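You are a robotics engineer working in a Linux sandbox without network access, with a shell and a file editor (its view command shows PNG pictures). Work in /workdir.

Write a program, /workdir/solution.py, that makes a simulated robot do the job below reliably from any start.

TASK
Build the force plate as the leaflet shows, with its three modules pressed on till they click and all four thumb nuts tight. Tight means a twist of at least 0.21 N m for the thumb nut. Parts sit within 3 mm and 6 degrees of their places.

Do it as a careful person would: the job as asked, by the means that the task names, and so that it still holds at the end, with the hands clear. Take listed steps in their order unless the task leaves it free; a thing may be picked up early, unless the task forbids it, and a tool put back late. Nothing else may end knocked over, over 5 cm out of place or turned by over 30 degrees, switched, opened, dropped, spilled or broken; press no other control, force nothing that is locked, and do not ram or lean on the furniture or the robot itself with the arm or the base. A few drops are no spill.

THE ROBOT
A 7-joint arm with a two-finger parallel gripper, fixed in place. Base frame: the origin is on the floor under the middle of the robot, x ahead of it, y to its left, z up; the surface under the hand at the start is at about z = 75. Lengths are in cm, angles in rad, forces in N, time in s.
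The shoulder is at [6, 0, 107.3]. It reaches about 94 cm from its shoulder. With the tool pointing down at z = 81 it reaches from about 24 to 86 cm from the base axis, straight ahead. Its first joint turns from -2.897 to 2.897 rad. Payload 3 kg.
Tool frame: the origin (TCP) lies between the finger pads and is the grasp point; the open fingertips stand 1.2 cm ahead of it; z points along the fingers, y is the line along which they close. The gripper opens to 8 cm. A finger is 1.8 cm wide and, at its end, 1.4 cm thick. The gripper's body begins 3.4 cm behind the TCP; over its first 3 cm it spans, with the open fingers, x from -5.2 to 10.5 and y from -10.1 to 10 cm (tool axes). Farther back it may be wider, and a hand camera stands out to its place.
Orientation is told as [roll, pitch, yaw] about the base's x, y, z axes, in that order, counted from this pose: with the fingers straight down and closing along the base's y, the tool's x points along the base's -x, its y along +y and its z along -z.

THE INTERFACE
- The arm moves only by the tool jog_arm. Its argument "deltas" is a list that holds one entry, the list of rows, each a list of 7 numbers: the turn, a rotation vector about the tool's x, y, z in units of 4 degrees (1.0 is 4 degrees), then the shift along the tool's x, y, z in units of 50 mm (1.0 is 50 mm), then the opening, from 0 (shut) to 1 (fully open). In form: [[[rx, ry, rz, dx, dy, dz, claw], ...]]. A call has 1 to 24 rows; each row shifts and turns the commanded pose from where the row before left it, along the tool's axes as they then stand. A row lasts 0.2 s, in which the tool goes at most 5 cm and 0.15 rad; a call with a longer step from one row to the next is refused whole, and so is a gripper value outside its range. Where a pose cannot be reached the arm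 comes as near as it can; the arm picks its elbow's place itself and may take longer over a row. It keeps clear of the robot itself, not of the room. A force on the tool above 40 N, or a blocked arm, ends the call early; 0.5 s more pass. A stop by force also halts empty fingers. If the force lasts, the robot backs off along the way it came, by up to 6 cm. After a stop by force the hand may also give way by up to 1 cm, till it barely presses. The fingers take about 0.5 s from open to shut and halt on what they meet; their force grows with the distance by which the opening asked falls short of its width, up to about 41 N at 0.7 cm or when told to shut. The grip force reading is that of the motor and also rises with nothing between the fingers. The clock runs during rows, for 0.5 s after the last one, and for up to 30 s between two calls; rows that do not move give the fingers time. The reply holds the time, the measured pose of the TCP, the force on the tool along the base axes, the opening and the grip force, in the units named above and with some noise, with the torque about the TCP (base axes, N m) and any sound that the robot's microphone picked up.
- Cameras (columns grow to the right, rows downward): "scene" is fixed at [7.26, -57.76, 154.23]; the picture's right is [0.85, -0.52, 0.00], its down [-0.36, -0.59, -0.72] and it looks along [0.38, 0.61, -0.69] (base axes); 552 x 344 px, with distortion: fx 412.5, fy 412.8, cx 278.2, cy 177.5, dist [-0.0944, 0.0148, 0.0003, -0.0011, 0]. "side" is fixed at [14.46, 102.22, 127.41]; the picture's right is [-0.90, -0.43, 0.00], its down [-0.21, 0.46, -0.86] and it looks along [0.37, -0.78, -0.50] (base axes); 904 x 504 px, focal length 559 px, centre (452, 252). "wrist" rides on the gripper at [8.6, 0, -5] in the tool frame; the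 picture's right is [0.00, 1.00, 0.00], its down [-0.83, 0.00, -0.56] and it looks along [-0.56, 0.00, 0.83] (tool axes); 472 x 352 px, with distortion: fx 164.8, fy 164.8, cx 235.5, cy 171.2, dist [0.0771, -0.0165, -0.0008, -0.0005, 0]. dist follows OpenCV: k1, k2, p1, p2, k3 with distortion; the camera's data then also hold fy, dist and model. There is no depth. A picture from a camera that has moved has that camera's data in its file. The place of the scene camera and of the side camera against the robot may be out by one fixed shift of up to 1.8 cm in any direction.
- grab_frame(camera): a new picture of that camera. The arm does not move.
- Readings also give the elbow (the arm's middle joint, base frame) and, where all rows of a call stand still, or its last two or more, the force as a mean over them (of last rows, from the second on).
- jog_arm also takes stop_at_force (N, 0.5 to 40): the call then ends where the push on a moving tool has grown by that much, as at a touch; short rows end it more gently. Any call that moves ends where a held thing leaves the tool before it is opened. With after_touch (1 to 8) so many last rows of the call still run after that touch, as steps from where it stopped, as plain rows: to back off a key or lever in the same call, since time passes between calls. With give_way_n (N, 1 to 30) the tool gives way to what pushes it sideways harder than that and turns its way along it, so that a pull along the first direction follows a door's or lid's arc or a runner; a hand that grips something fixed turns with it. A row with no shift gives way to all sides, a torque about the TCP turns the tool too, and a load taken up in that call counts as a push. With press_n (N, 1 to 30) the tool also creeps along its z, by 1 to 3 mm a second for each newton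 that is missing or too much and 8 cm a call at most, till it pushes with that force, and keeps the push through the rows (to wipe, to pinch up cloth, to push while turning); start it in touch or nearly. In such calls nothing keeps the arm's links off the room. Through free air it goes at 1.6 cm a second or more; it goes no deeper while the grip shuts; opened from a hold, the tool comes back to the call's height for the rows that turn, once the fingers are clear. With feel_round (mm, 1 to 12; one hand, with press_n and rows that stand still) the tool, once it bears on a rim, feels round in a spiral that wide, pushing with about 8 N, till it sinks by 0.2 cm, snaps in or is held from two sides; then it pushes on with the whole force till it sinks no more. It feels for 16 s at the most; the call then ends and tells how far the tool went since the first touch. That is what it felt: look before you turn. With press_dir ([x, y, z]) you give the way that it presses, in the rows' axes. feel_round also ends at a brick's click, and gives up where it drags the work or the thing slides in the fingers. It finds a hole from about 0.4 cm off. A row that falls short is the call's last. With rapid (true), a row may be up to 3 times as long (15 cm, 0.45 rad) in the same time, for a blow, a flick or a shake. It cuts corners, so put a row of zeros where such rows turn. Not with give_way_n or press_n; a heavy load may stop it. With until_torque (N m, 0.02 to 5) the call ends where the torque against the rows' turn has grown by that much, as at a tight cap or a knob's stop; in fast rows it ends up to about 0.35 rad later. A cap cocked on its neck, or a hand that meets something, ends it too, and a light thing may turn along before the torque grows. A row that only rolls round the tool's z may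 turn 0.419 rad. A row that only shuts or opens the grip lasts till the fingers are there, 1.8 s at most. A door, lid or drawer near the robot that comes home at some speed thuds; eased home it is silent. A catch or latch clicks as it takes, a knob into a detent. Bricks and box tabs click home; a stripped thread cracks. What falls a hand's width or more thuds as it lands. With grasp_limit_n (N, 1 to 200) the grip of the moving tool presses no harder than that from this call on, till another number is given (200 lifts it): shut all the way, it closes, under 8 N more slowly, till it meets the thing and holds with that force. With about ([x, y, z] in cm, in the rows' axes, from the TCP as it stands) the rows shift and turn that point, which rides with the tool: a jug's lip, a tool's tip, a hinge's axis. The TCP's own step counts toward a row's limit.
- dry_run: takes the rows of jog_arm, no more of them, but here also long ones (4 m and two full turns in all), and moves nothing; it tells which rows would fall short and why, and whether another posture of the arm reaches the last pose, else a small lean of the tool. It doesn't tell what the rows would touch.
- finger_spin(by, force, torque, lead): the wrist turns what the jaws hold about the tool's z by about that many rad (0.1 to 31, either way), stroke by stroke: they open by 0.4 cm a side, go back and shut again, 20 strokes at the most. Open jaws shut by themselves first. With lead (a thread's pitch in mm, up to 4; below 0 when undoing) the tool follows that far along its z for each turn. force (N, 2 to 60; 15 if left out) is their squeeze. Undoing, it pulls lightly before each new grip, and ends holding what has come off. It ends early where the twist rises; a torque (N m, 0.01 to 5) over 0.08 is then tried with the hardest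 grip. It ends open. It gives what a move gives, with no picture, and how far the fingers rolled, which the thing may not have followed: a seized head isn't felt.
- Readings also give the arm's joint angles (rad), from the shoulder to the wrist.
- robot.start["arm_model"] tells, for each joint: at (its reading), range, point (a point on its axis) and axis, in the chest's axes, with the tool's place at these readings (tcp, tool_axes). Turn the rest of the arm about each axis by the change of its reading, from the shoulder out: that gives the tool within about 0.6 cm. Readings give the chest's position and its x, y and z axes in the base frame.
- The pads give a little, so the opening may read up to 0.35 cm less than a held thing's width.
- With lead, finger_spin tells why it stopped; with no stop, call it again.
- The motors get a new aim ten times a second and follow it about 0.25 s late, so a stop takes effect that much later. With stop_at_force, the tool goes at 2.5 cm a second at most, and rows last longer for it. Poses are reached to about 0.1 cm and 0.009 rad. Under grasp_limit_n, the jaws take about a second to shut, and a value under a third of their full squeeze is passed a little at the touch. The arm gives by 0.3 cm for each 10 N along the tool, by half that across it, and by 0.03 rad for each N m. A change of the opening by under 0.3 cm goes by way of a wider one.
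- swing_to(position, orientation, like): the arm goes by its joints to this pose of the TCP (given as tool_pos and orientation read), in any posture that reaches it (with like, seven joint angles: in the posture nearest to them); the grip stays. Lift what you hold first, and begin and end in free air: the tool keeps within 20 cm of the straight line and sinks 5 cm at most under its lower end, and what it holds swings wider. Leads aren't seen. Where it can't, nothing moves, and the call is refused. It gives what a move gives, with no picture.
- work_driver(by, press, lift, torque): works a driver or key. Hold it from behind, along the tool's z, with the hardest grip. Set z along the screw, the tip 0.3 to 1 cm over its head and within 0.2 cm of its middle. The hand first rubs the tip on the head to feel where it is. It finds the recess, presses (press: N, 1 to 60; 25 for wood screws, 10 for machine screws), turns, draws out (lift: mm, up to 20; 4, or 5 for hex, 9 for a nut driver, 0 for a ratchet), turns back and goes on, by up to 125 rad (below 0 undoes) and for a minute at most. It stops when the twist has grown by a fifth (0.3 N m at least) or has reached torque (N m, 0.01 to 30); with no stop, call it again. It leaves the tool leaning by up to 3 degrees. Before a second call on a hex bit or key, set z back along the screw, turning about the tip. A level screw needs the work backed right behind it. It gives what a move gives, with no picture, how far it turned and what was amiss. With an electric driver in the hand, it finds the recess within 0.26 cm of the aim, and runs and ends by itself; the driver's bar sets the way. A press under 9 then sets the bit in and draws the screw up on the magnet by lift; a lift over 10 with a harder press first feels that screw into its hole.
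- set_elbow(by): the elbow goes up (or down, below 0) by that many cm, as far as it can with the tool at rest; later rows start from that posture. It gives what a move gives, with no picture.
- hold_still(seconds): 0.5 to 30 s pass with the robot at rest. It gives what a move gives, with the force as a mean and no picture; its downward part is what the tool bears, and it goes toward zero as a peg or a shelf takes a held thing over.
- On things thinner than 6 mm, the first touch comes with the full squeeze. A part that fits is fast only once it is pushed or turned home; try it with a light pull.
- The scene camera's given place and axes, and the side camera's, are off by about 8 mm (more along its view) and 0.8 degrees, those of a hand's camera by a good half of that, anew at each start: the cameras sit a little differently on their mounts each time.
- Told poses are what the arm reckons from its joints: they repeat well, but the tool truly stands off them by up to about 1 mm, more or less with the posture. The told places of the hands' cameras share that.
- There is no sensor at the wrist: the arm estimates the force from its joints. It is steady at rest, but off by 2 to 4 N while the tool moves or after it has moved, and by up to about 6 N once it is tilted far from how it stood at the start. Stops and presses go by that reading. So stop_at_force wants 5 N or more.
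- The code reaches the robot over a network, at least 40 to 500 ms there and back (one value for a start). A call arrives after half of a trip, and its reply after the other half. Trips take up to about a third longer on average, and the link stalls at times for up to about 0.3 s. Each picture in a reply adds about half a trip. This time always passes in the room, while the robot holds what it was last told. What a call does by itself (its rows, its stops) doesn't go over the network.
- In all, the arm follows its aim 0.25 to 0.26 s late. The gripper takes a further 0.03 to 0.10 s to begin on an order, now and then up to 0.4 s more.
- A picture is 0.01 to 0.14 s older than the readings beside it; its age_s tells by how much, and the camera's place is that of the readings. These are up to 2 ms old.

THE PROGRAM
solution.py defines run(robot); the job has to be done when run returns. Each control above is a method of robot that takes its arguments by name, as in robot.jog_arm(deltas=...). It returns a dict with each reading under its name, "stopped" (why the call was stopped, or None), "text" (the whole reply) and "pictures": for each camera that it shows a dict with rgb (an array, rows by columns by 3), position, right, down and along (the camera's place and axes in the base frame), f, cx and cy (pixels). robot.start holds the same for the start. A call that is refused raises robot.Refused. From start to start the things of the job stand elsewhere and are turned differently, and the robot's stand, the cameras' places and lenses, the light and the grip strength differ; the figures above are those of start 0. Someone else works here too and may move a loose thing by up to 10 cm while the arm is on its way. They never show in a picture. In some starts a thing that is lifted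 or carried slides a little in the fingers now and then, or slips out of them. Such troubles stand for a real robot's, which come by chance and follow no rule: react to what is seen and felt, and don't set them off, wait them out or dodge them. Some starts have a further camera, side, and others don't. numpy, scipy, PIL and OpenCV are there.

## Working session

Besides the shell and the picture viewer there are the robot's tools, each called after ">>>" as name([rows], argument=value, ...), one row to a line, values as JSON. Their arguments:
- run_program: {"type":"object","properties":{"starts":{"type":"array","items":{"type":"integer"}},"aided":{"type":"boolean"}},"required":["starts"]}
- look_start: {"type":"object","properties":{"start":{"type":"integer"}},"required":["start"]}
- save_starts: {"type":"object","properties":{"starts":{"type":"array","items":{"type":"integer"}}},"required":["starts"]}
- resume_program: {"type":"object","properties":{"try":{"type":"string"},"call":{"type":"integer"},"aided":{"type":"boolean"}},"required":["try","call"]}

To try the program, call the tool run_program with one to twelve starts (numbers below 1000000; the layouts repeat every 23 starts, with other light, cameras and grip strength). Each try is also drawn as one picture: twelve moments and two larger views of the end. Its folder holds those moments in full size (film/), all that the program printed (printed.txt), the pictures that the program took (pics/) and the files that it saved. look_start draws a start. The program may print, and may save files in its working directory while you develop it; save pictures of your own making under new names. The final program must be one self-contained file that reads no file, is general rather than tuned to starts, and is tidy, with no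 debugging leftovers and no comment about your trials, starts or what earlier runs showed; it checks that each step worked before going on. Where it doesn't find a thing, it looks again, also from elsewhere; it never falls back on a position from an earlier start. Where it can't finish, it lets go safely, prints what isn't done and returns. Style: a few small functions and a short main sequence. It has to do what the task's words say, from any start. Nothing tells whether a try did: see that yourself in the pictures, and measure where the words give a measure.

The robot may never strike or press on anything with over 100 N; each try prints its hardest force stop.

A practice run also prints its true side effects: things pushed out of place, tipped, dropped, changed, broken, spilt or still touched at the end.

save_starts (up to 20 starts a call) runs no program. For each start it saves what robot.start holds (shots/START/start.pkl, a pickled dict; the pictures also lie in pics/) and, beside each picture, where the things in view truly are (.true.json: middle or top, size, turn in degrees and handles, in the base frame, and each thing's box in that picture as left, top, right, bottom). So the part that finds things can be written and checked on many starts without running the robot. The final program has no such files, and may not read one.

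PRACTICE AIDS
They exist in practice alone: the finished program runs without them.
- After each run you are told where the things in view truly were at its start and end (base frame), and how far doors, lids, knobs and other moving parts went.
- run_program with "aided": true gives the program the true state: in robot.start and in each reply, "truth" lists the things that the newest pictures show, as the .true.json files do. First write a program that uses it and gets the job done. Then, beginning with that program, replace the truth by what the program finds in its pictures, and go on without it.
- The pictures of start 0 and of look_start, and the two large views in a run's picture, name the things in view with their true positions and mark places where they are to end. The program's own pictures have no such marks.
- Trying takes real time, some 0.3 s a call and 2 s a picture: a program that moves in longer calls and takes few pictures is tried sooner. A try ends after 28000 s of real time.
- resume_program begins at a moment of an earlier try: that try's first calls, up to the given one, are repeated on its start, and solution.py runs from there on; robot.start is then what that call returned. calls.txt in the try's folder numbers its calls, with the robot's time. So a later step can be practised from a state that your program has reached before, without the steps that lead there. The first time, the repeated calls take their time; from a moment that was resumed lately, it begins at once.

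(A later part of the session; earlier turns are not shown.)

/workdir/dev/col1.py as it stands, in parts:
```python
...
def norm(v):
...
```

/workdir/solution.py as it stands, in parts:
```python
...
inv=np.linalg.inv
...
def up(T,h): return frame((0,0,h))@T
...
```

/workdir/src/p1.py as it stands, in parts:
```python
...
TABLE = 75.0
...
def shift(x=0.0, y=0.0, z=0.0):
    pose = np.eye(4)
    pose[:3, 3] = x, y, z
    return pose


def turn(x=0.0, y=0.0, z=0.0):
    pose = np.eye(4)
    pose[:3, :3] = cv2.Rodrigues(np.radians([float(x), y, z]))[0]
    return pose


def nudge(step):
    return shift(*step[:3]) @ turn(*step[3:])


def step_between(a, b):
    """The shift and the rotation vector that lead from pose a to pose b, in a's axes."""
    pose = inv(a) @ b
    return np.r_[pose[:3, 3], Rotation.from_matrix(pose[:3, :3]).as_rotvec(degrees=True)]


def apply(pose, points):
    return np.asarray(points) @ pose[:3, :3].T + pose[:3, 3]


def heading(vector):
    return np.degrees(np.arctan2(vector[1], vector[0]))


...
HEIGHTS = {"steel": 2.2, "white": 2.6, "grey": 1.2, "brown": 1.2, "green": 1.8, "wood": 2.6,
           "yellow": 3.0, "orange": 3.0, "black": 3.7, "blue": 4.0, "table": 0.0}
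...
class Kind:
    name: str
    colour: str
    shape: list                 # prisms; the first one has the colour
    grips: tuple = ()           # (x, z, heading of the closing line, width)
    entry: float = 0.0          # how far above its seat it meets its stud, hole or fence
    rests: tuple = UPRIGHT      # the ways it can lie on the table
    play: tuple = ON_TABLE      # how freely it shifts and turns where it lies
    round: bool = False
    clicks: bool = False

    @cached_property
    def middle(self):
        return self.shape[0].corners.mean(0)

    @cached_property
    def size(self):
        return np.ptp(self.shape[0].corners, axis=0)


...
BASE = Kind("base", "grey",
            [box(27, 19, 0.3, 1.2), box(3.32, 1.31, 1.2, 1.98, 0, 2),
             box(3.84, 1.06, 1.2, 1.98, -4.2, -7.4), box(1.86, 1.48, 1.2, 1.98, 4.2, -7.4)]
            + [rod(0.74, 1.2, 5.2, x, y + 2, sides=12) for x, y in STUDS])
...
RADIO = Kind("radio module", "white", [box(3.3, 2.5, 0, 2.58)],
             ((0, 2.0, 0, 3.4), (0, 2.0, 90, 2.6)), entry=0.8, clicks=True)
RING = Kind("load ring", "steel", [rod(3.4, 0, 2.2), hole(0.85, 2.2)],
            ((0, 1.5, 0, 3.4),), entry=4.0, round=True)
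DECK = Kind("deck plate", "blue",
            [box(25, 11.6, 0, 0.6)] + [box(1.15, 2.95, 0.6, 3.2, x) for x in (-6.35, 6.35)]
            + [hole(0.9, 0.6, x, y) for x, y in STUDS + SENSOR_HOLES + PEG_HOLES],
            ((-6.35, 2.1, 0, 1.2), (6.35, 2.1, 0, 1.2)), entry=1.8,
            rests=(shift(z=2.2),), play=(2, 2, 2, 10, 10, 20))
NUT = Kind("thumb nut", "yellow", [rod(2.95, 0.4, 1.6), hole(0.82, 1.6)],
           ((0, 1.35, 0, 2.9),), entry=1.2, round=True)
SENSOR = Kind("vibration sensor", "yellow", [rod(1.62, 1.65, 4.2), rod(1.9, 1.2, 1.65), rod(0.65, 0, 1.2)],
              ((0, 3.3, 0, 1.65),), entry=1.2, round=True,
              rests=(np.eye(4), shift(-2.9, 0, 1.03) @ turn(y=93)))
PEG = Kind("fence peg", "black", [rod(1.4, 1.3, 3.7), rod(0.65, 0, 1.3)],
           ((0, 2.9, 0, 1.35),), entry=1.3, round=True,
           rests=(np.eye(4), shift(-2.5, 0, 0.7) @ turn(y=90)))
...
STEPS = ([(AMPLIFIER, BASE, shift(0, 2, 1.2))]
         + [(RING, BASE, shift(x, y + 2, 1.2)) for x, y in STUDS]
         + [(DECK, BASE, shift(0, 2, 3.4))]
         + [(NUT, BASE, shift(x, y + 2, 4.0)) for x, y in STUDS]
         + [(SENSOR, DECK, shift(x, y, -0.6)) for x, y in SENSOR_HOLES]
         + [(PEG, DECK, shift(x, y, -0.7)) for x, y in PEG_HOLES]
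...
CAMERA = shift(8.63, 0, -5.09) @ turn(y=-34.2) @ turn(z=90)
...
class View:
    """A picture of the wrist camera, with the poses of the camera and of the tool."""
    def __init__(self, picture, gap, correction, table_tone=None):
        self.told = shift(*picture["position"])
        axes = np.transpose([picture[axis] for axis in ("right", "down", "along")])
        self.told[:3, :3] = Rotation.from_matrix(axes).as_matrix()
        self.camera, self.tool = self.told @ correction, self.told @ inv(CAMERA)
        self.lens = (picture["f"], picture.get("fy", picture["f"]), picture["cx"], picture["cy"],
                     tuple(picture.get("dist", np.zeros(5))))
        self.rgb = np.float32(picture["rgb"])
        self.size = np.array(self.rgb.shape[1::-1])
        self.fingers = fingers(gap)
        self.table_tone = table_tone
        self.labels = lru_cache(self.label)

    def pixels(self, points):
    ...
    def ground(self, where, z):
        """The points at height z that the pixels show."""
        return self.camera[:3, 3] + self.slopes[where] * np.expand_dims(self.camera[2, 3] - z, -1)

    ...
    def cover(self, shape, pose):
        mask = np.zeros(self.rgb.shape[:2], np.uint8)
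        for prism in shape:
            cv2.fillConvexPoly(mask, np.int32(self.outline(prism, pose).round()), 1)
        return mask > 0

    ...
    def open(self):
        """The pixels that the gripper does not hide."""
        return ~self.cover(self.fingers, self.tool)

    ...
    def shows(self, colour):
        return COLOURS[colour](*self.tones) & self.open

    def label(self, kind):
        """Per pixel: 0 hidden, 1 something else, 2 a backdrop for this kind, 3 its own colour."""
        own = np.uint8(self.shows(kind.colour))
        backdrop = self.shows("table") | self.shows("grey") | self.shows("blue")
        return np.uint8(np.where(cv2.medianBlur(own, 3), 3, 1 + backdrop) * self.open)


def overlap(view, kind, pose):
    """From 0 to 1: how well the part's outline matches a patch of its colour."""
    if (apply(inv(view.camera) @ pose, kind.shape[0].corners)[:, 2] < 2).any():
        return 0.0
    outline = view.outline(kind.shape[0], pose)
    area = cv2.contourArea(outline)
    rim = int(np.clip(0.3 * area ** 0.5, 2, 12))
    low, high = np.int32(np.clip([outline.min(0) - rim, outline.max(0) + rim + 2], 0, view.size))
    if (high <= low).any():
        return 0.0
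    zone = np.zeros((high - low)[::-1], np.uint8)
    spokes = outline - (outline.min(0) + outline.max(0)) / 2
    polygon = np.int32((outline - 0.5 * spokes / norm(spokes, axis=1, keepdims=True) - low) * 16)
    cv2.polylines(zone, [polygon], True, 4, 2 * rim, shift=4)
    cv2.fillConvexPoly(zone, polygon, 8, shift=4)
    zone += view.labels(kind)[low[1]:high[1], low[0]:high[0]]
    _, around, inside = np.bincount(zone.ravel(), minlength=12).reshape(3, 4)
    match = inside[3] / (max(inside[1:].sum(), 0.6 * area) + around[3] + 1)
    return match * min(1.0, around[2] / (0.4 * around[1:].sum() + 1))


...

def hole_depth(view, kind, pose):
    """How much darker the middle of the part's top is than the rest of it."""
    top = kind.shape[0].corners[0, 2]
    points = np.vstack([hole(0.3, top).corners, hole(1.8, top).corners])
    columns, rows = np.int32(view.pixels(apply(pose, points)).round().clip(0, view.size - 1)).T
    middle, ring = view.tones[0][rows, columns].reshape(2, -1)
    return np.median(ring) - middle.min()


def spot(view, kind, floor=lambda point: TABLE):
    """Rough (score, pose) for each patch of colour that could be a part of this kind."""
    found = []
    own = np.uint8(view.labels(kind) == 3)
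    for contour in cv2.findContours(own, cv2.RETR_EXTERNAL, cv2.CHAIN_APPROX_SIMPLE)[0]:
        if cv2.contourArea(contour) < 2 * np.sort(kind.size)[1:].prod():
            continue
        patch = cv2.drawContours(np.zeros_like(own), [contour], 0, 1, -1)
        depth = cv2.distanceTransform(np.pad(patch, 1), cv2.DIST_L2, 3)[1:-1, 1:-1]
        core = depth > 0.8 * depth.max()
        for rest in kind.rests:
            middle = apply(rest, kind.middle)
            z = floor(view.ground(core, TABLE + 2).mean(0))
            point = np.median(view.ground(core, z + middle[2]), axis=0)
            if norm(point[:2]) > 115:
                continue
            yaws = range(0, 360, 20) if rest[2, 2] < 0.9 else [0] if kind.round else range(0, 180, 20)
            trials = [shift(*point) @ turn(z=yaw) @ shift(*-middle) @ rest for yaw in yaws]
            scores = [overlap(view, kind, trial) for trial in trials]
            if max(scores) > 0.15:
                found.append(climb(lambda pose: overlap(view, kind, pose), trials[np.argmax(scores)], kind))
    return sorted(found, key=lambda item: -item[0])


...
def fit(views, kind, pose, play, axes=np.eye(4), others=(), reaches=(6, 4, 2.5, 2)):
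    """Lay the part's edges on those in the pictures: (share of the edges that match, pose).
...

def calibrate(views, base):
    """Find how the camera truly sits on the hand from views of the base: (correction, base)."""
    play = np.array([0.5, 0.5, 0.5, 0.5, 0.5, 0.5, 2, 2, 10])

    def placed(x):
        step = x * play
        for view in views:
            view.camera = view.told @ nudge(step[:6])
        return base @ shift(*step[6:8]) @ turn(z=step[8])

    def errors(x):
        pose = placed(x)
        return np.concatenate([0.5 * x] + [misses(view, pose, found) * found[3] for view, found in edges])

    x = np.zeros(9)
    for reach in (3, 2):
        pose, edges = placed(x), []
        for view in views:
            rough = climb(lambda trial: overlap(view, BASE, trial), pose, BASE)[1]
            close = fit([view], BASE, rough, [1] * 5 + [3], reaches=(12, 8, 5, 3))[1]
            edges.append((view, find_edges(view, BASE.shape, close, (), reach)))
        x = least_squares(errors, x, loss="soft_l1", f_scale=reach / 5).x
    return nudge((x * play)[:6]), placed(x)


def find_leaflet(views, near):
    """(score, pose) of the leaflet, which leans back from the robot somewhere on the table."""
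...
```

View /tmp/a.png

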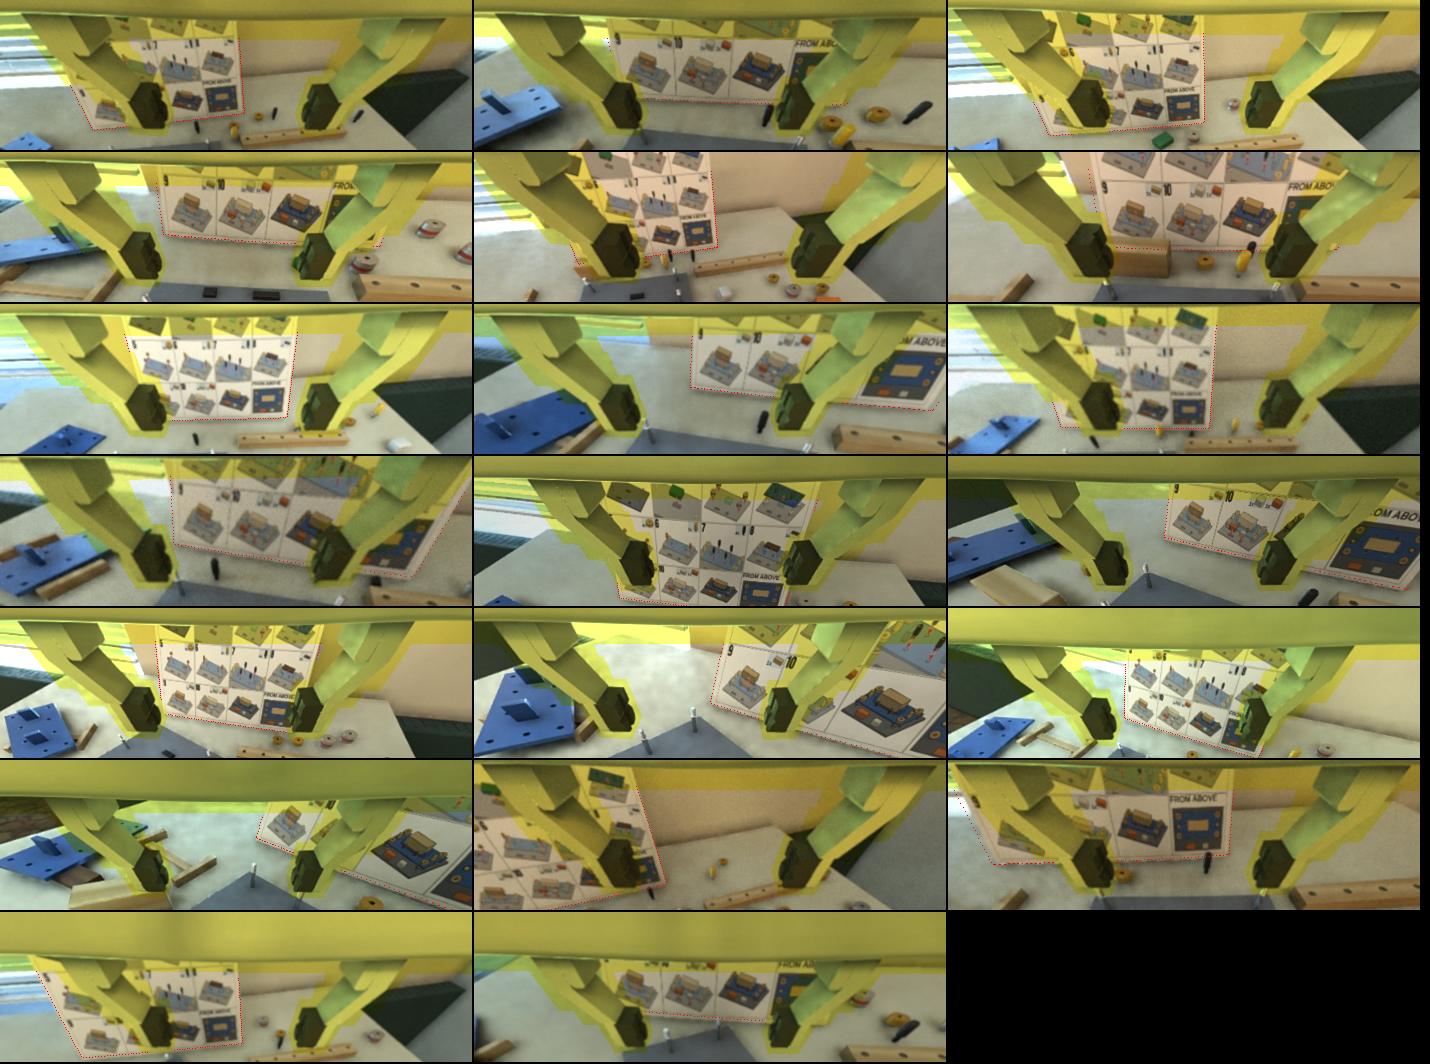

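```bash
cd /workdir/src
cat > p2.py <<'E'


# ---------------------------------------------------------------- planning

SHOULDER = np.array([6.0, 0.0, 107.3])
DOWN = turn(y=180)
CRUISE = TABLE + 14             # the tool and its load pass over everything but the leaflet
TWISTS = (-90, 180)             # the easy range of the hand's heading against the arm's
BARRED = 1000                   # the cost of a pose that must not be taken


def to_polar(tool):
    """Azimuth, radius and height about the shoulder, twist, and two angles of lean."""
    spoke = tool[:2, 3] - SHOULDER[:2]
    local = turn(z=-heading(spoke)) @ tool
    axis = np.cross([0, 0, -1], local[:3, 2])
    lean = axis / (norm(axis) + 1e-12) * heading((-local[2, 2], norm(axis)))
    twist = heading(-(turn(*-lean) @ local)[:, 0])
    return np.array([heading(spoke), norm(spoke), tool[2, 3], (twist + 135) % 360 - 135, *lean[:2]])


def from_polar(azimuth, radius, z, twist=0.0, lean_x=0.0, lean_y=0.0):
    place = shift(*SHOULDER[:2]) @ turn(z=azimuth) @ shift(radius, 0, z)
    return place @ turn(lean_x, lean_y) @ turn(z=twist) @ DOWN


def hand_boxes(gap):
    """Centres and half sizes of boxes round the fingers (the first six), gripper, camera and wrist."""
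    spans = [((-0.9, side * gap / 2, back), (0.9, side * (gap / 2 + thickness), front))
             for back, front, thickness in ((-0.6, 1.2, 1.4), (-1.5, -0.6, 2.0), (-3.4, -1.5, 2.6))
             for side in (-1, 1)]
    spans += [((-2.1, -10.1, -6), (2.1, 10.1, -3.4)), ((-3.1, -10.3, -10), (3.1, 10.3, -6)),
              ((-5.3, -1.7, -7.8), (-2, 1.7, -4.4)), ((7.4, -1.8, -7), (10.3, 1.8, -4.6)),
              ((2, -1.8, -10.5), (11, 1.8, -6)), ((-4.6, -4.6, -16), (4.6, 4.6, -10)),
              ((-6.5, -6.5, -29), (6.5, 6.5, -15))]
    return np.mean(spans, axis=1), np.ptp(spans, axis=1) / 2


def distances(points, pose, boxes):
    """How far each point is from the nearest of the boxes; below zero if it is inside."""
    beyond = abs(apply(inv(pose), points)[:, None] - boxes[0]) - boxes[1]
    return (norm(beyond.clip(0), axis=2) + beyond.max(2).clip(None, 0)).min(1)


def strain(tool):
    """The cost of a pose that stretches the arm or winds the wrist up."""
    line = apply(tool, (0, 0, -20.7)) - SHOULDER
    along = line @ tool[:3, 2]
    stretch = np.hypot(along, np.sqrt(line @ line - along ** 2) - 8.8)
    _, radius, _, twist, _, _ = to_polar(tool)
    wound = abs(twist - np.mean(TWISTS))
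    cramped = min(radius, norm((apply(tool, (11, 0, -7)) - SHOULDER)[:2]))
    if stretch > 71.4 or wound > 152:
        return BARRED
    return 0.3 * max(stretch - 68, 0) ** 2 + (wound / 140) ** 6 + 0.2 * max(24 - cramped, 0)


def surface(kind, pose):
    """Points on the tops of a part's prisms, at most about 1 cm apart."""
    points = []
    for prism in kind.shape:
        if prism.smooth:
            points.append(prism.corners[:prism.sides:2])
        else:
            low, high = prism.corners.min(0), prism.corners.max(0)
            xs, ys = (np.linspace(low[k], high[k], int(high[k] - low[k]) + 2) for k in (0, 1))
            points.append(list(product(xs, ys, [high[2]])))
    return apply(pose, np.vstack(points))


def spins(kind):
    """The turns about its axis that leave a part looking the same."""
    return [turn(z=angle) for angle in range(0, 360, 15 if kind.round else 180)]


@dataclass
class Grasp:
    kind: Kind
    tool: np.ndarray            # where the tool takes the part
    held: np.ndarray            # the part's pose in the tool's frame
    width: float
    opening: float
    cost: float


def grasps(kind, pose, floor):
    """All the ways to take a part that rests at this pose, on a surface of this height."""
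    for x, z, line, width in kind.grips:
        if pose[2, 2] > 0.9:
            frames = [pose @ spin @ turn(z=line - 90) for spin in spins(kind)]
        else:
            frames = [turn(z=heading(pose[:, 2]) + half) for half in (0, 180)]
        skews = (0,) if kind.round else (0, -6, 6, -12, 12)
        for frame, lean, skew, room in product(frames, range(-30, 51, 10), skews, (1.6, 0.8)):
            tool = frame @ DOWN @ turn(y=lean)
            tool[:3, 3] = apply(pose, (x, 0, z))
            tool[2, 3] = max(tool[2, 3], floor + 0.1 + abs(tool[2, :3]) @ (0.9, 0, 1.2))
            cost = 0.08 * abs(lean) + 0.8 * abs(skew) + 1.5 * (1.6 - room)
            yield Grasp(kind, tool @ turn(x=skew), inv(tool) @ pose, width, width + room + 0.04 * abs(skew), cost)


def route(start, goal, widest):
    """Tool poses up to cruising height, round the shoulder within a radius, and down to the goal."""
    first, last = to_polar(start), to_polar(goal)
    stops = np.array([first, first, first, last, last, last])
    stops[1:5, 2] = stops[1:5, 2].clip(CRUISE)
    stops[2:4, 1] = stops[2:4, 1].clip(None, widest)
    poses = []
    for a, b in zip(stops, stops[1:]):
        azimuth, radius, z, twist, *lean = b - a
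        length = norm([np.radians(azimuth) * max(a[1], b[1]), radius, z])
        count = int(np.ceil(max(length / 4, norm([azimuth + twist, *lean]) / 7.5) - 0.05))
        poses += [from_polar(*state) for state in np.linspace(a, b, count + 1)[1:]]
    return poses[:-1] + [goal]


# ---------------------------------------------------------------- moving

class Setback(Exception):
    """A step went wrong and may be tried again."""


class Arm:
    def __init__(self, robot):
        self.robot = robot
        self.reading = robot.start
        self.opening = 8.0
        self.holding = False
        self.sounds = ""

    @property
    def tool(self):
        rotation = Rotation.from_euler("xyz", self.reading["orientation"]).as_rotvec(degrees=True)
        return shift(*self.reading["tool_pos"]) @ turn(*rotation) @ DOWN

    @property
    def gap(self):
        return self.reading["finger_gap"]

    def rows(self, steps):
        return [[[float(value) for value in (*step[3:] / 4, *step[:3] / 5, self.opening / 8)] for step in steps]]

    def jog(self, steps, **options):
        """Run steps in the tool's axes; tell why they were stopped, if they were."""
        for first in range(0, len(steps), 24):
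            self.reading = self.robot.jog_arm(deltas=self.rows(steps[first:first + 24]), **options)
            self.sounds += str(self.reading.get("heard", ""))
            if self.holding and self.gap < 0.4:
                self.holding = False
                raise Setback("it slipped out of the fingers")
            if self.reading["stopped"]:
                break
        return self.reading["stopped"]

    def follow(self, poses, speed=24.0, **options):
        steps, start = [], self.tool
        for goal in poses:
            whole = step_between(start, goal)
            count = int(max(norm(whole[:3]) / (0.2 * speed), norm(whole[3:]) / 8.4)) + 1
            steps += [step_between(nudge(whole * k / count), nudge(whole * (k + 1) / count)) for k in range(count)]
            start = goal
        return self.jog(steps, **options)

    def can_follow(self, poses):
        poses = [self.tool] + poses[::-(len(poses) // 24 + 1)][::-1]
        steps = [step_between(a, b) for a, b in zip(poses, poses[1:])]
        return "would fall short" not in self.robot.dry_run(deltas=self.rows(steps))

    def settle(self, goal, points):
        """Move to the goal and correct till these points of the tool's frame are in place."""
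        for _ in range(4):
            self.follow([goal], speed=6)
            if norm((apply(self.tool, points) - apply(goal, points))[:, :2], axis=1).max() < 0.05:
                break

    def rise(self, height, speed=10):
        self.follow([shift(z=height) @ self.tool], speed)

    def set_opening(self, opening):
        self.opening = min(opening, 8.0)
        self.jog(np.zeros((1, 6)))

    def press(self, force, **options):
        """Push straight down with this force, then take the push off; the tool's pose at its deepest."""
        self.jog(np.zeros((4, 6)), press_n=force, press_dir=(-self.tool[2, :3]).tolist(), **options)
        deepest = self.tool
        self.rise(0.03 * max(self.reading["contact_force"][2] - 2, 0))
        return deepest

    def twist_to(self, twist, sink=0.0, **options):
        """Roll about the tool's own axis, sinking by so much for each full turn."""
        angle = to_polar(self.tool)[3] - twist
        count = int(abs(angle) / 23.5) + 1
        return self.jog(np.tile([0, 0, sink * angle / 360, 0, 0, angle], (count, 1)) / count, **options)
E
cat > p3.py <<'E'


# ---------------------------------------------------------------- the bench

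GRID = np.dstack([*np.mgrid[-110:110, -110:110], np.full((220, 220), TABLE)])
LOOKALIKES = {NUT: SENSOR, SENSOR: NUT, RING: RADIO, RADIO: RING}


def cell(points):
    return tuple(np.int32(np.round(np.asarray(points)[..., :2] + 110).clip(0, 219)).T)


class Bench:
    """What is known of the table and the things on it, and the ways to move and look about."""

    def __init__(self, robot):
        self.robot, self.arm = robot, Arm(robot)
        self.correction, self.table_tone = np.eye(4), None
        self.bare = np.zeros(GRID.shape[:2], np.uint8)
        self.top = np.zeros(GRID.shape[:2], np.uint8)
        self.leaflet = np.zeros((0, 3))
        self.poses = {}             # of the base and the deck
        self.built = []             # the steps that are done
        self.views, self.hints = [], {}

    def picture(self):
        picture = self.robot.grab_frame(camera="wrist")["pictures"]["wrist"]
        return View(picture, self.arm.gap, self.correction, self.table_tone)

    def assembly(self):
        return [(BASE, self.poses[BASE])] + [(kind, self.poses[host] @ seat) for kind, host, seat in self.built]

    def floor(self, point):
        """The height of the table, the base or the deck under this point."""
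        return max([TABLE] + [apply(pose, kind.shape[0].corners)[0, 2] for kind, pose in self.poses.items()
                              if (abs(apply(inv(pose), point)) < kind.size / 2)[:2].all()])

    def pose_cost(self, tool, opening, solids):
        cost = strain(tool)
        if cost >= BARRED:
            return cost
        centres, halves = boxes = hand_boxes(opening)
        room = min(distances(self.leaflet, tool, boxes).min(initial=9) - 1.0,
                   distances(solids[solids[:, 2] > tool[2, 3] - 6], tool, boxes).min(initial=9),
                   (apply(tool, centres)[:, 2] - halves @ abs(tool[2, :3]))[6:].min() - TABLE)
        return BARRED if room < 0.05 else cost + 4 * max(1 - room, 0) ** 2

    def solids(self):
        return np.vstack([surface(kind, pose) for kind, pose in self.assembly()])

    def travel(self, goal, grasp=None, onward=()):
        """Go to the goal by a way that clears the leaflet; False if there is none."""
        boxes = hand_boxes(8)

        def room(tool):
            hand = distances(self.leaflet, tool, boxes).min(initial=9)
            if grasp is None:
                return hand
            load = [grasp.kind.middle], [grasp.kind.size / 2]
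            return min(hand, distances(self.leaflet, tool @ grasp.held, load).min(initial=9))

        needed = min(2.5, room(self.arm.tool) - 0.3, room(goal) - 0.3)
        for widest in (100, 64, 54, 44):
            poses = route(self.arm.tool, goal, widest)
            if min(map(room, poses)) > needed and self.arm.can_follow(poses + list(onward)):
                if self.arm.follow(poses):
                    raise Setback("the arm was stopped on its way")
                return True
        return False

    def note_bare(self, view):
        """Enter in the map where this view shows the table to be bare."""
        points = GRID.reshape(-1, 3)
        pixels = np.float32(view.pixels(points)).reshape(*self.bare.shape, 2)
        bare, seen = (cv2.remap(cv2.medianBlur(np.uint8(mask), 3), pixels, None, cv2.INTER_NEAREST)
                      for mask in (view.shows("table"), view.open))
        rays = GRID - view.camera[:3, 3]
        seen = (seen > 0) & (norm(rays, axis=2) < -2.2 * rays[..., 2])
        self.bare[seen] = bare[seen]
        _, patches, sizes, _ = cv2.connectedComponentsWithStats(
            cv2.morphologyEx(self.bare, cv2.MORPH_OPEN, np.ones((3, 3))))
        if len(sizes) > 1:
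            cells = np.argwhere(patches == 1 + sizes[1:, cv2.CC_STAT_AREA].argmax())
            cv2.fillConvexPoly(self.top, cv2.convexHull(np.int32(cells[:, ::-1])), 1)

    def look_at(self, point, height=22.0, aside=0):
        """A view from above the point, with the hand turned aside by about so much; None if out of reach."""
        twist, solids, options = to_polar(self.arm.tool)[3], self.solids(), []
        for yaw, lean, back in product(range(0, 360, 20), (30, 15), (1, 7, 14)):
            tool = turn(z=yaw) @ shift(-back) @ DOWN @ turn(y=lean) @ shift(*-CAMERA[:3, 3])
            tool = shift(point[0], point[1], TABLE + height) @ tool
            detour = abs(abs(to_polar(tool)[3] - twist) - aside)
            options.append((self.pose_cost(tool, 8, solids) + 0.3 * back - 0.03 * lean + 0.012 * detour, tool))
        self.arm.opening = 8.0
        for cost, tool in sorted(options, key=lambda item: item[0])[:12]:
            if cost < 20 and self.travel(tool):
                view = self.picture()
                self.note_bare(view)
                return view
        return None

    def sweep(self, radius):
        """Views from high over the near edge of the table, from its one end to the other."""
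        start, views = to_polar(self.arm.tool)[0], []
        for azimuths in (np.arange(start, 140, 22), np.arange(start - 22, -140, -22)):
            for azimuth in azimuths:
                if not self.travel(from_polar(azimuth, radius, TABLE + 27)):
                    break
                views.append(self.picture())
                self.note_bare(views[-1])
                self.table_tone = views[0].table_tone
                ahead = [from_polar(azimuth, reach, TABLE)[:3, 3] for reach in range(30, 90)]
                if self.top[cell(ahead)].sum() < 10:
                    break
        return views

    def survey(self):
        """Find the base and the leaflet, and learn how the camera sits."""
        for radius in (42, 50):
            views = self.sweep(radius)
            score, base = max((found for view in views for found in spot(view, BASE)),
                              key=lambda item: item[0], default=(0, None))
            if score > 0.6:
                break
        else:
            raise Setback("the base was not found")
        self.poses[BASE] = base
        self.place_leaflet(views)
        close = []
        for twist, side, lean in ((-80, 4, 0), (0, -4, 15), (90, 4, 0), (175, -4, 15)):
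            yaw = to_polar(base)[0] + twist
            tool = shift(*base[:2, 3], CRUISE + 1) @ turn(z=yaw) @ shift(lean / 5 - 3, side) @ DOWN @ turn(y=lean)
            if self.pose_cost(tool, 8, self.solids()) < 5 and self.travel(tool):
                close.append(self.picture())
        showing = [view for view in close + views if overlap(view, BASE, base) > 0.6]
        self.correction, self.poses[BASE] = calibrate(showing, right_way_round(showing, base))
        for view in views + close:
            view.correct(self.correction)
        self.place_leaflet(views)

    def place_leaflet(self, views):
        score, pose = find_leaflet(views, self.poses[BASE][:3, 3])
        if score > 5000:
            sheet = apply(pose, list(product(np.linspace(0, 32, 17), np.linspace(-21, 21, 22), [0])))
            sides = sheet.reshape(17, 22, 3)[:, [0, -1]].reshape(-1, 3)
            stand = [sides - share * (sides - TABLE) * (0, 0, 1) for share in np.linspace(0, 1, 8)]
            self.leaflet = np.vstack([sheet] + stand)

    def scan(self, offset):
        """Look the whole table over from above."""
        self.views, self.hints = [], {}
        for radius, way in ((38, 1), (58, -1), (78, 1)):
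            pitch = np.degrees(22 / radius)
            for azimuth in np.arange(offset * pitch - 140, 140, pitch)[::way]:
                point = from_polar(azimuth, radius, TABLE)[:3, 3]
                if self.top[cell(point)] and not self.under_leaflet(point):
                    self.views.append(self.look_at(point, height=25))
        self.views = [view for view in self.views if view]

    def under_leaflet(self, point):
        return norm((self.leaflet - point)[:, :2], axis=1).min(initial=9) < 1.1

    def is_loose(self, kind, pose):
        """Whether a part seen at this pose can be one that is still to be built in."""
        middle = apply(pose, kind.middle)
        taken = [apply(place, other.middle) for other, place in self.assembly()
                 if other in (kind, LOOKALIKES.get(kind))]
        if kind is PEG:
            taken += [apply(self.poses[BASE], plug.corners.mean(0)) for plug in BASE.shape[1:4]]
        near = any(norm(point - middle) < 1.5 for point in taken)
        return self.top[cell(middle)] and not self.under_leaflet(middle) and not near

    def places_to_look(self, kind):
        """Where the last scan showed something like this kind, likeliest first."""
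        if kind not in self.hints:
            found = [item for view in self.views for item in self.identify(view, kind, 32)]
            self.hints[kind] = []
            for score, pose in sorted(found, key=lambda item: -item[0]):
                point = apply(pose, kind.middle)
                if score > 0.15 and all(norm(point - other) > 3 for other in self.hints[kind]):
                    self.hints[kind].append(point)
            del self.hints[kind][7:]
        return self.hints[kind]

    def identify(self, view, kind, radius):
        """(score, pose) of the loose parts of this kind within a radius of the camera, best first."""
        found = [item for item in recognise(view, kind, radius, self.floor) if self.is_loose(kind, item[1])]
        if found and kind in LOOKALIKES:
            other = LOOKALIKES[kind]
            for rival, place in recognise(view, other, radius, self.floor):
                found = [(score / 2 if score < rival and norm(apply(pose, kind.middle) - apply(place, other.middle)) < 2.5
                          else score, pose) for score, pose in found]
        return sorted(found, key=lambda item: -item[0])

    def examine(self, kind, point):
        """Look for a part round this point: (view from straight above it, pose), or None."""
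        aside = 0
        for _ in range(3):
            view = self.look_at(point, aside=aside)
            found = self.identify(view, kind, 18) if view else []
            found.sort(key=lambda item: 0.01 * norm(apply(item[1], kind.middle) - point) - item[0])
            if not found or found[0][0] < 0.2:
                return None
            score, pose = found[0]
            aim, point = point, apply(pose, kind.middle)
            if score > 0.45 and norm((point - aim)[:2]) < 3:
                return view, pose
            aside = 0 if score > 0.45 else 80
        return None

    def find(self, kind):
        for offset in (None, 0.0, 0.5):
            if offset is not None:
                self.scan(offset)
            hints = self.places_to_look(kind)
            while hints:
                found = self.examine(kind, hints.pop(0))
                if found:
                    return found
        raise Missing(f"no {kind.name} was found")

    def clutter(self, view, kind, pose):
        """Points on the tops of whatever stands round a part, with heights guessed from the colours."""
        height = np.zeros(view.open.shape, np.float32)
        for colour, tall in HEIGHTS.items():
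            height[view.shows(colour)] = tall
        height[cv2.dilate(np.uint8(view.cover(kind.shape, pose)), np.ones((7, 7))) > 0] = 0
        height = cv2.medianBlur(height, 5)
        points = view.ground(height > 0, TABLE + height[height > 0])
        points = points[(self.top[cell(points)] > 0) & (norm(points - pose[:3, 3], axis=1) < 18)]
        return points[np.unique(np.round(points / 0.5), axis=0, return_index=True)[1]]

    def free_spot(self):
        """The middle of the widest bare patch of table within easy reach."""
        room = cv2.distanceTransform(self.bare & self.top, cv2.DIST_L2, 3)
        room -= 0.5 * (abs(norm((GRID - SHOULDER)[..., :2], axis=2) - 58) - 10).clip(0)
        return GRID.reshape(-1, 3)[room.argmax()]


class Missing(Exception):
    """A part is nowhere to be seen."""


# ---------------------------------------------------------------- building

def landings(bench, grasp, targets, solids):
    """(cost, target) for each target pose at which the hand can set the part down, best first."""
    options = [(bench.pose_cost(target @ inv(grasp.held), grasp.width + 0.8, solids), target) for target in targets]
    return sorted((item for item in options if item[0] < BARRED), key=lambda item: item[0])


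def resting_poses(bench, kind, pose):
    """Poses on a free spot from which a part is easier to take; if it lies, head towards the robot."""
    spot_, middle = bench.free_spot(), apply(pose, kind.middle)
    centred = shift(-middle[0], -middle[1], -bench.floor(middle)) @ pose
    poses = [shift(*spot_) @ turn(z=yaw) @ centred for yaw in range(0, 360, 15)]
    homeward = (SHOULDER - spot_)[:2] / norm((SHOULDER - spot_)[:2])
    return [pose for pose in poses if pose[2, 2] > 0.9 or pose[:2, 2] @ homeward > 0.7]


def plan(bench, kind, view, pose, goal):
    """(grasp, resting poses) to try, best first; the latter are None if it can go straight to the goal."""
    clutter, solids = bench.clutter(view, kind, pose), bench.solids()
    seats, rests = [goal @ spin for spin in spins(kind)], resting_poses(bench, kind, pose)
    options, best, known = [], BARRED, {}
    for grasp in sorted(grasps(kind, pose, bench.floor(apply(pose, kind.middle))), key=lambda item: item.cost):
        if grasp.cost > best + 3:
            break
        grasp.cost += bench.pose_cost(grasp.tool, grasp.opening, solids)
        if grasp.cost > min(best + 3, BARRED):
            continue
        boxes = hand_boxes(grasp.opening)
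        room = np.min([distances(clutter, shift(z=z) @ grasp.tool, boxes) for z in (0, 1.5)], axis=0)
        grasp.cost += ((0.7 - room).clip(0) ** 2).sum()
        for targets, extra in ((seats, 0), (rests, 8)):
            if targets is (rests if kind is DECK else seats if kind is NUT and grasp.held[2, 2] > -0.99 else None):
                continue
            key = extra, grasp.width, *np.round(grasp.held[:3, 2:], 2).ravel()
            if key not in known:
                known[key] = landings(bench, grasp, targets, solids)[:1]
            for cost, _ in known[key]:
                options.append((grasp.cost + cost + extra, grasp, rests if extra else None))
                best = min(best, options[-1][0])
    return [option[1:] for option in sorted(options, key=lambda item: item[0])]
E
python - <<'E'
s=open('p1.py').read()
a=s.index("def hole_depth");b=s.index("def spot(")
s=s[:a]+s[b:]
s=s.replace('''def spot(view, kind, floor=lambda point: TABLE):''','''def spot(view, kind, radius=80, floor=lambda point: TABLE):''')
s=s.replace('''            if norm(point[:2]) > 115:''','''            if norm((point - view.camera[:3, 3])[:2]) > radius:''')
s=s.replace('''def calibrate(''','''def recognise(view, kind, radius, floor):
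    """(score, pose) for the parts of this kind in a view, judged by their colour and their edges."""
    found = []
    for score, rough in spot(view, kind, radius, floor)[:10]:
        middle = shift(*apply(rough, kind.middle))
        for half in (0, 180) if rough[2, 2] < 0.5 else (0,):
            edges, pose = fit([view], kind, middle @ turn(z=half) @ inv(middle) @ rough, kind.play,
                              reaches=(8, 5, 3, 2) if kind.size.max() > 20 else (3, 2))
            found.append((edges * (score + overlap(view, kind, pose)) / 2, pose))
    found.sort(key=lambda item: -item[0])
    middles = [apply(pose, kind.middle) for _, pose in found]
    return [item for k, item in enumerate(found) if all(norm((middles[k] - other)[:2]) > 1.8 for other in middles[:k])]


def right_way_round(views, base):
    def agreement(pose):
        return sum(fit([view], BASE, pose, [1] * 5 + [3], reaches=(12, 8, 5, 3))[0] for view in views)

    return max((base, base @ turn(z=180)), key=agreement)


def calibrate(''')
s=s.replace('''        self.camera, self.tool = self.told @ correction, self.told @ inv(CAMERA)
''','''        self.tool = self.told @ inv(CAMERA)
''')
s=s.replace('''        self.labels = lru_cache(self.label)
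''','''        self.correct(correction)

    def correct(self, correction):
        self.camera = self.told @ correction
        self.open = ~self.cover(self.fingers, self.tool)
        self.labels = {}
''')
a=s.index("    @cached_property\n    def open");b=s.index("    @cached_property\n    def tones")
s=s[:a]+s[b:]
a=s.index("    def label(");b=s.index("def overlap(")
s=s[:a]+'''    def label(self, colour):
        """Per pixel: 0 hidden, 1 something else, 2 a surface that parts lie on, 3 this colour."""
        if colour not in self.labels:
            own = cv2.medianBlur(np.uint8(self.shows(colour)), 3)
            backdrop = self.shows("table") | self.shows("grey") | self.shows("blue")
            self.labels[colour] = np.uint8(np.where(own, 3, 1 + backdrop) * self.open)
        return self.labels[colour]


'''+s[b:]
s=s.replace("view.labels(kind)","view.label(kind.colour)")
open('p1.py','w').write(s)
E
cat > ../dev/build.sh <<'E'
cd /workdir; cat src/p1.py src/p2.py src/p3.py > solution.py; [ -f src/p4.py ] && cat src/p4.py >> solution.py; cp solution.py dev/sol.py
for p in "$@"; do cat dev/$p.py >> solution.py; done; python -c "import solution" && wc -l dev/sol.py; rm -rf __pycache__
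E
cat > ../dev/trace.py <<'E'


import builtins, pickle, time, traceback
_out = open('out.txt', 'w', buffering=1); _pk = open('log.pkl', 'wb'); _N = [0, 0]; _T0 = time.time(); _tag = ['']
def log(*a): builtins.print(*a, file=_out)
def print(*a): builtins.print(*a); log('PRINT', *a)
def P(T): return '%s %s' % (T[:3, 3].round(2).tolist(), Rotation.from_matrix(T[:3, :3]).as_euler('xyz', degrees=True).round(1).tolist())
_STD = {'stopped','text','time_s','tool_pos','orientation','contact_force','torque','finger_gap','grip_force','joint angles','elbow',"joints allow a turn about the tool's z of",'chest position','chest axes','pictures','truth'}
class Spy:
    def __init__(s, r):
        s.r = r; s.start = r.start; s.Refused = r.Refused; s.truth = None
        if 'tool_pos' not in s.start: s.start = r.hold_still(seconds=.5)
        s.last = s.start
    def __getattr__(s, name):
        def call(**kw):
            t = time.time(); L = getattr(s.r, name)(**kw); d = kw.pop('deltas', [[]])[0]; _N[0] += 1; t = '(%.1fs)' % (time.time() - t); kw.pop('press_dir', 0)
            if name == 'grab_frame':
                p = dict(L['pictures']['wrist']); p['png'] = cv2.imencode('.png', p.pop('rgb'))[1]; s.truth = L.get('truth')
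                pickle.dump(('pic', s.last['finger_gap'], p, s.truth, _tag[0]), _pk); _pk.flush(); log(' #%d PIC' % _N[0], _N[1], t); _N[1] += 1
            elif name == 'dry_run':
                log(' #%d dry' % _N[0], str(L.get('would fall short', ''))[:150], t)
            else:
                s.last = L
                log(' #%d' % _N[0], len(d), kw or '', L['time_s'], L['tool_pos'], L['orientation'], 'F', L['contact_force'], 'T', L['torque'], 'g', L['finger_gap'], L['grip_force'],
                    (L['stopped'] or '').split('; the comm')[0].replace('the force on the tool changed by as much as was asked', 'FORCE'), {k: v for k, v in L.items() if k not in _STD and not k.startswith(('stop', 'mean'))} or '', t)
            return L
        return call
def keep(*a): pickle.dump(a, _pk); _pk.flush()
def wrap(owner, name, after=None, before=None):
    f = owner[name] if isinstance(owner, dict) else getattr(owner, name)
    def g(*a, **k):
        if before: before(*a, **k)
        r = f(*a, **k)
        if after: after(r, *a, **k)
        return r
    owner.__setitem__(name, g) if isinstance(owner, dict) else setattr(owner, name, g)
G = globals()
wrap(Bench, 'survey', lambda r, b: (log('SURVEY', P(b.poses[BASE]), step_between(np.eye(4), b.correction).round(2), b.table_tone), keep('survey', b.correction, b.table_tone, b.poses[BASE], b.leaflet)))
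wrap(G, 'find_leaflet', lambda r, *a: log('LEAFLET', r[0], P(r[1])))
wrap(Bench, 'scan', lambda r, b, o: keep('scan', b.top, b.bare), lambda b, o: (log('SCAN', o), _tag.__setitem__(0, 'scan')))
wrap(Bench, 'examine', lambda r, b, k, p: log('FOUND', k.name, r and P(r[1])), lambda b, k, p: (log('EXAMINE', k.name, np.round(p, 1), 'real %.0f' % (time.time() - _T0)), _tag.__setitem__(0, k.name)))
wrap(Bench, 'identify', lambda r, b, v, k, rad: rad < 30 and log('  ident', [(round(float(s), 2), apply(T, k.middle).round(1).tolist()) for s, T in r[:3]]))
wrap(G, 'plan', lambda r, b, k, v, T, g: (keep('plan', _N[1] - 1, k.name, T, b.bare, b.top), [log('PLAN', k.name, len(r), 'cost %.1f' % q.cost, to_polar(q.tool).round(1).tolist(), 'open', round(q.opening, 1), 'STAGE' if st else '') for q, st in r[:1]] or log('PLAN NONE', k.name)))
E
cat > ../dev/findonly.py <<'E'

def run(robot):
    try:
        b = Bench(Spy(robot)); b.survey(); seen = []
        loose = b.is_loose
        b.is_loose = lambda k, T: loose(k, T) and all(norm((apply(T, k.middle) - p)[:2]) > 1.5 for p in seen)
        for kind, host, seat in STEPS:
            try:
                view, pose = b.find(kind)
            except Missing as e:
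                print(e); continue
            seen.append(apply(pose, kind.middle))
            plan(b, kind, view, pose, b.poses[host] @ seat)
            b.built.append((kind, host, seat))
            if kind is DECK: b.poses[DECK] = b.poses[BASE] @ seat
    except Exception:
        print(traceback.format_exc()[-900:])
E
bash ../dev/build.sh trace findonly; df -h /workdir | tail -1
```

```text
964 dev/sol.py
/dev/vda        252G  1.9G   80G   3% /
```

>>> run_program(starts=[6])

```text
start 6: the program ran to its end; ended at 277 s after 158 calls; force stops 0; side effects: none; picture: runs/012_start6/film.png
truly, at the start (base frame, cm): force plate base middle [38.2, 46.6, 77.6], turned -48.0 degrees; load ring middle [55.6, 16.1, 76.1], turned 161.0 degrees; load ring middle [37.7, 18.3, 76.1], turned 156.0 degrees; load ring middle [61.3, 1.7, 76.1], turned 175.0 degrees; load ring middle [69.3, 10.2, 76.1], turned 159.0 degrees; deck plate middle [24.4, 73.7, 77.6], turned 22.0 degrees; fence peg middle [51.0, 9.3, 76.8], turned -9.0 degrees; fence peg middle [51.9, 51.9, 76.8], turned 174.0 degrees; fence peg middle [79.0, 32.8, 76.8], turned 159.0 degrees; fence peg middle [57.8, 21.5, 76.8], turned 29.0 degrees; vibration sensor middle [92.8, 19.2, 77.1], turned -81.0 degrees; vibration sensor middle [74.3, 33.8, 75.9], turned -53.0 degrees; backing board middle [12.2, 53.9, 75.6], turned 51.0 degrees; pine test piece middle [28.7, 33.0, 77.2], turned -70.0 degrees; amplifier module middle [46.6, 15.2, 75.9], turned 134.0 degrees; battery module middle [37.4, 26.3, 76.5], turned -45.0 degrees
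truly, at the end (base frame, cm): force plate base middle [38.2, 46.6, 77.6], turned -48.0 degrees; load ring middle [55.6, 16.1, 76.1], turned 161.0 degrees; load ring middle [37.7, 18.3, 76.1], turned 156.0 degrees; load ring middle [61.3, 1.7, 76.1], turned 175.0 degrees; load ring middle [69.3, 10.2, 76.1], turned 159.0 degrees; deck plate middle [24.4, 73.7, 77.6], turned 22.0 degrees; fence peg middle [51.0, 9.3, 76.8], turned -9.0 degrees; fence peg middle [51.9, 51.9, 76.8], turned 174.0 degrees; fence peg middle [79.0, 32.8, 76.8], turned 159.0 degrees; fence peg middle [57.8, 21.5, 76.8], turned 29.0 degrees; vibration sensor middle [92.8, 19.2, 77.1], turned -81.0 degrees; vibration sensor middle [74.3, 33.8, 75.9], turned -53.0 degrees; backing board middle [12.2, 53.9, 75.6], turned 51.0 degrees; pine test piece middle [28.7, 33.0, 77.2], turned -70.0 degrees; amplifier module middle [46.6, 15.2, 75.9], turned 134.0 degrees; battery module middle [37.4, 26.3, 76.5], turned -45.0 degrees
```

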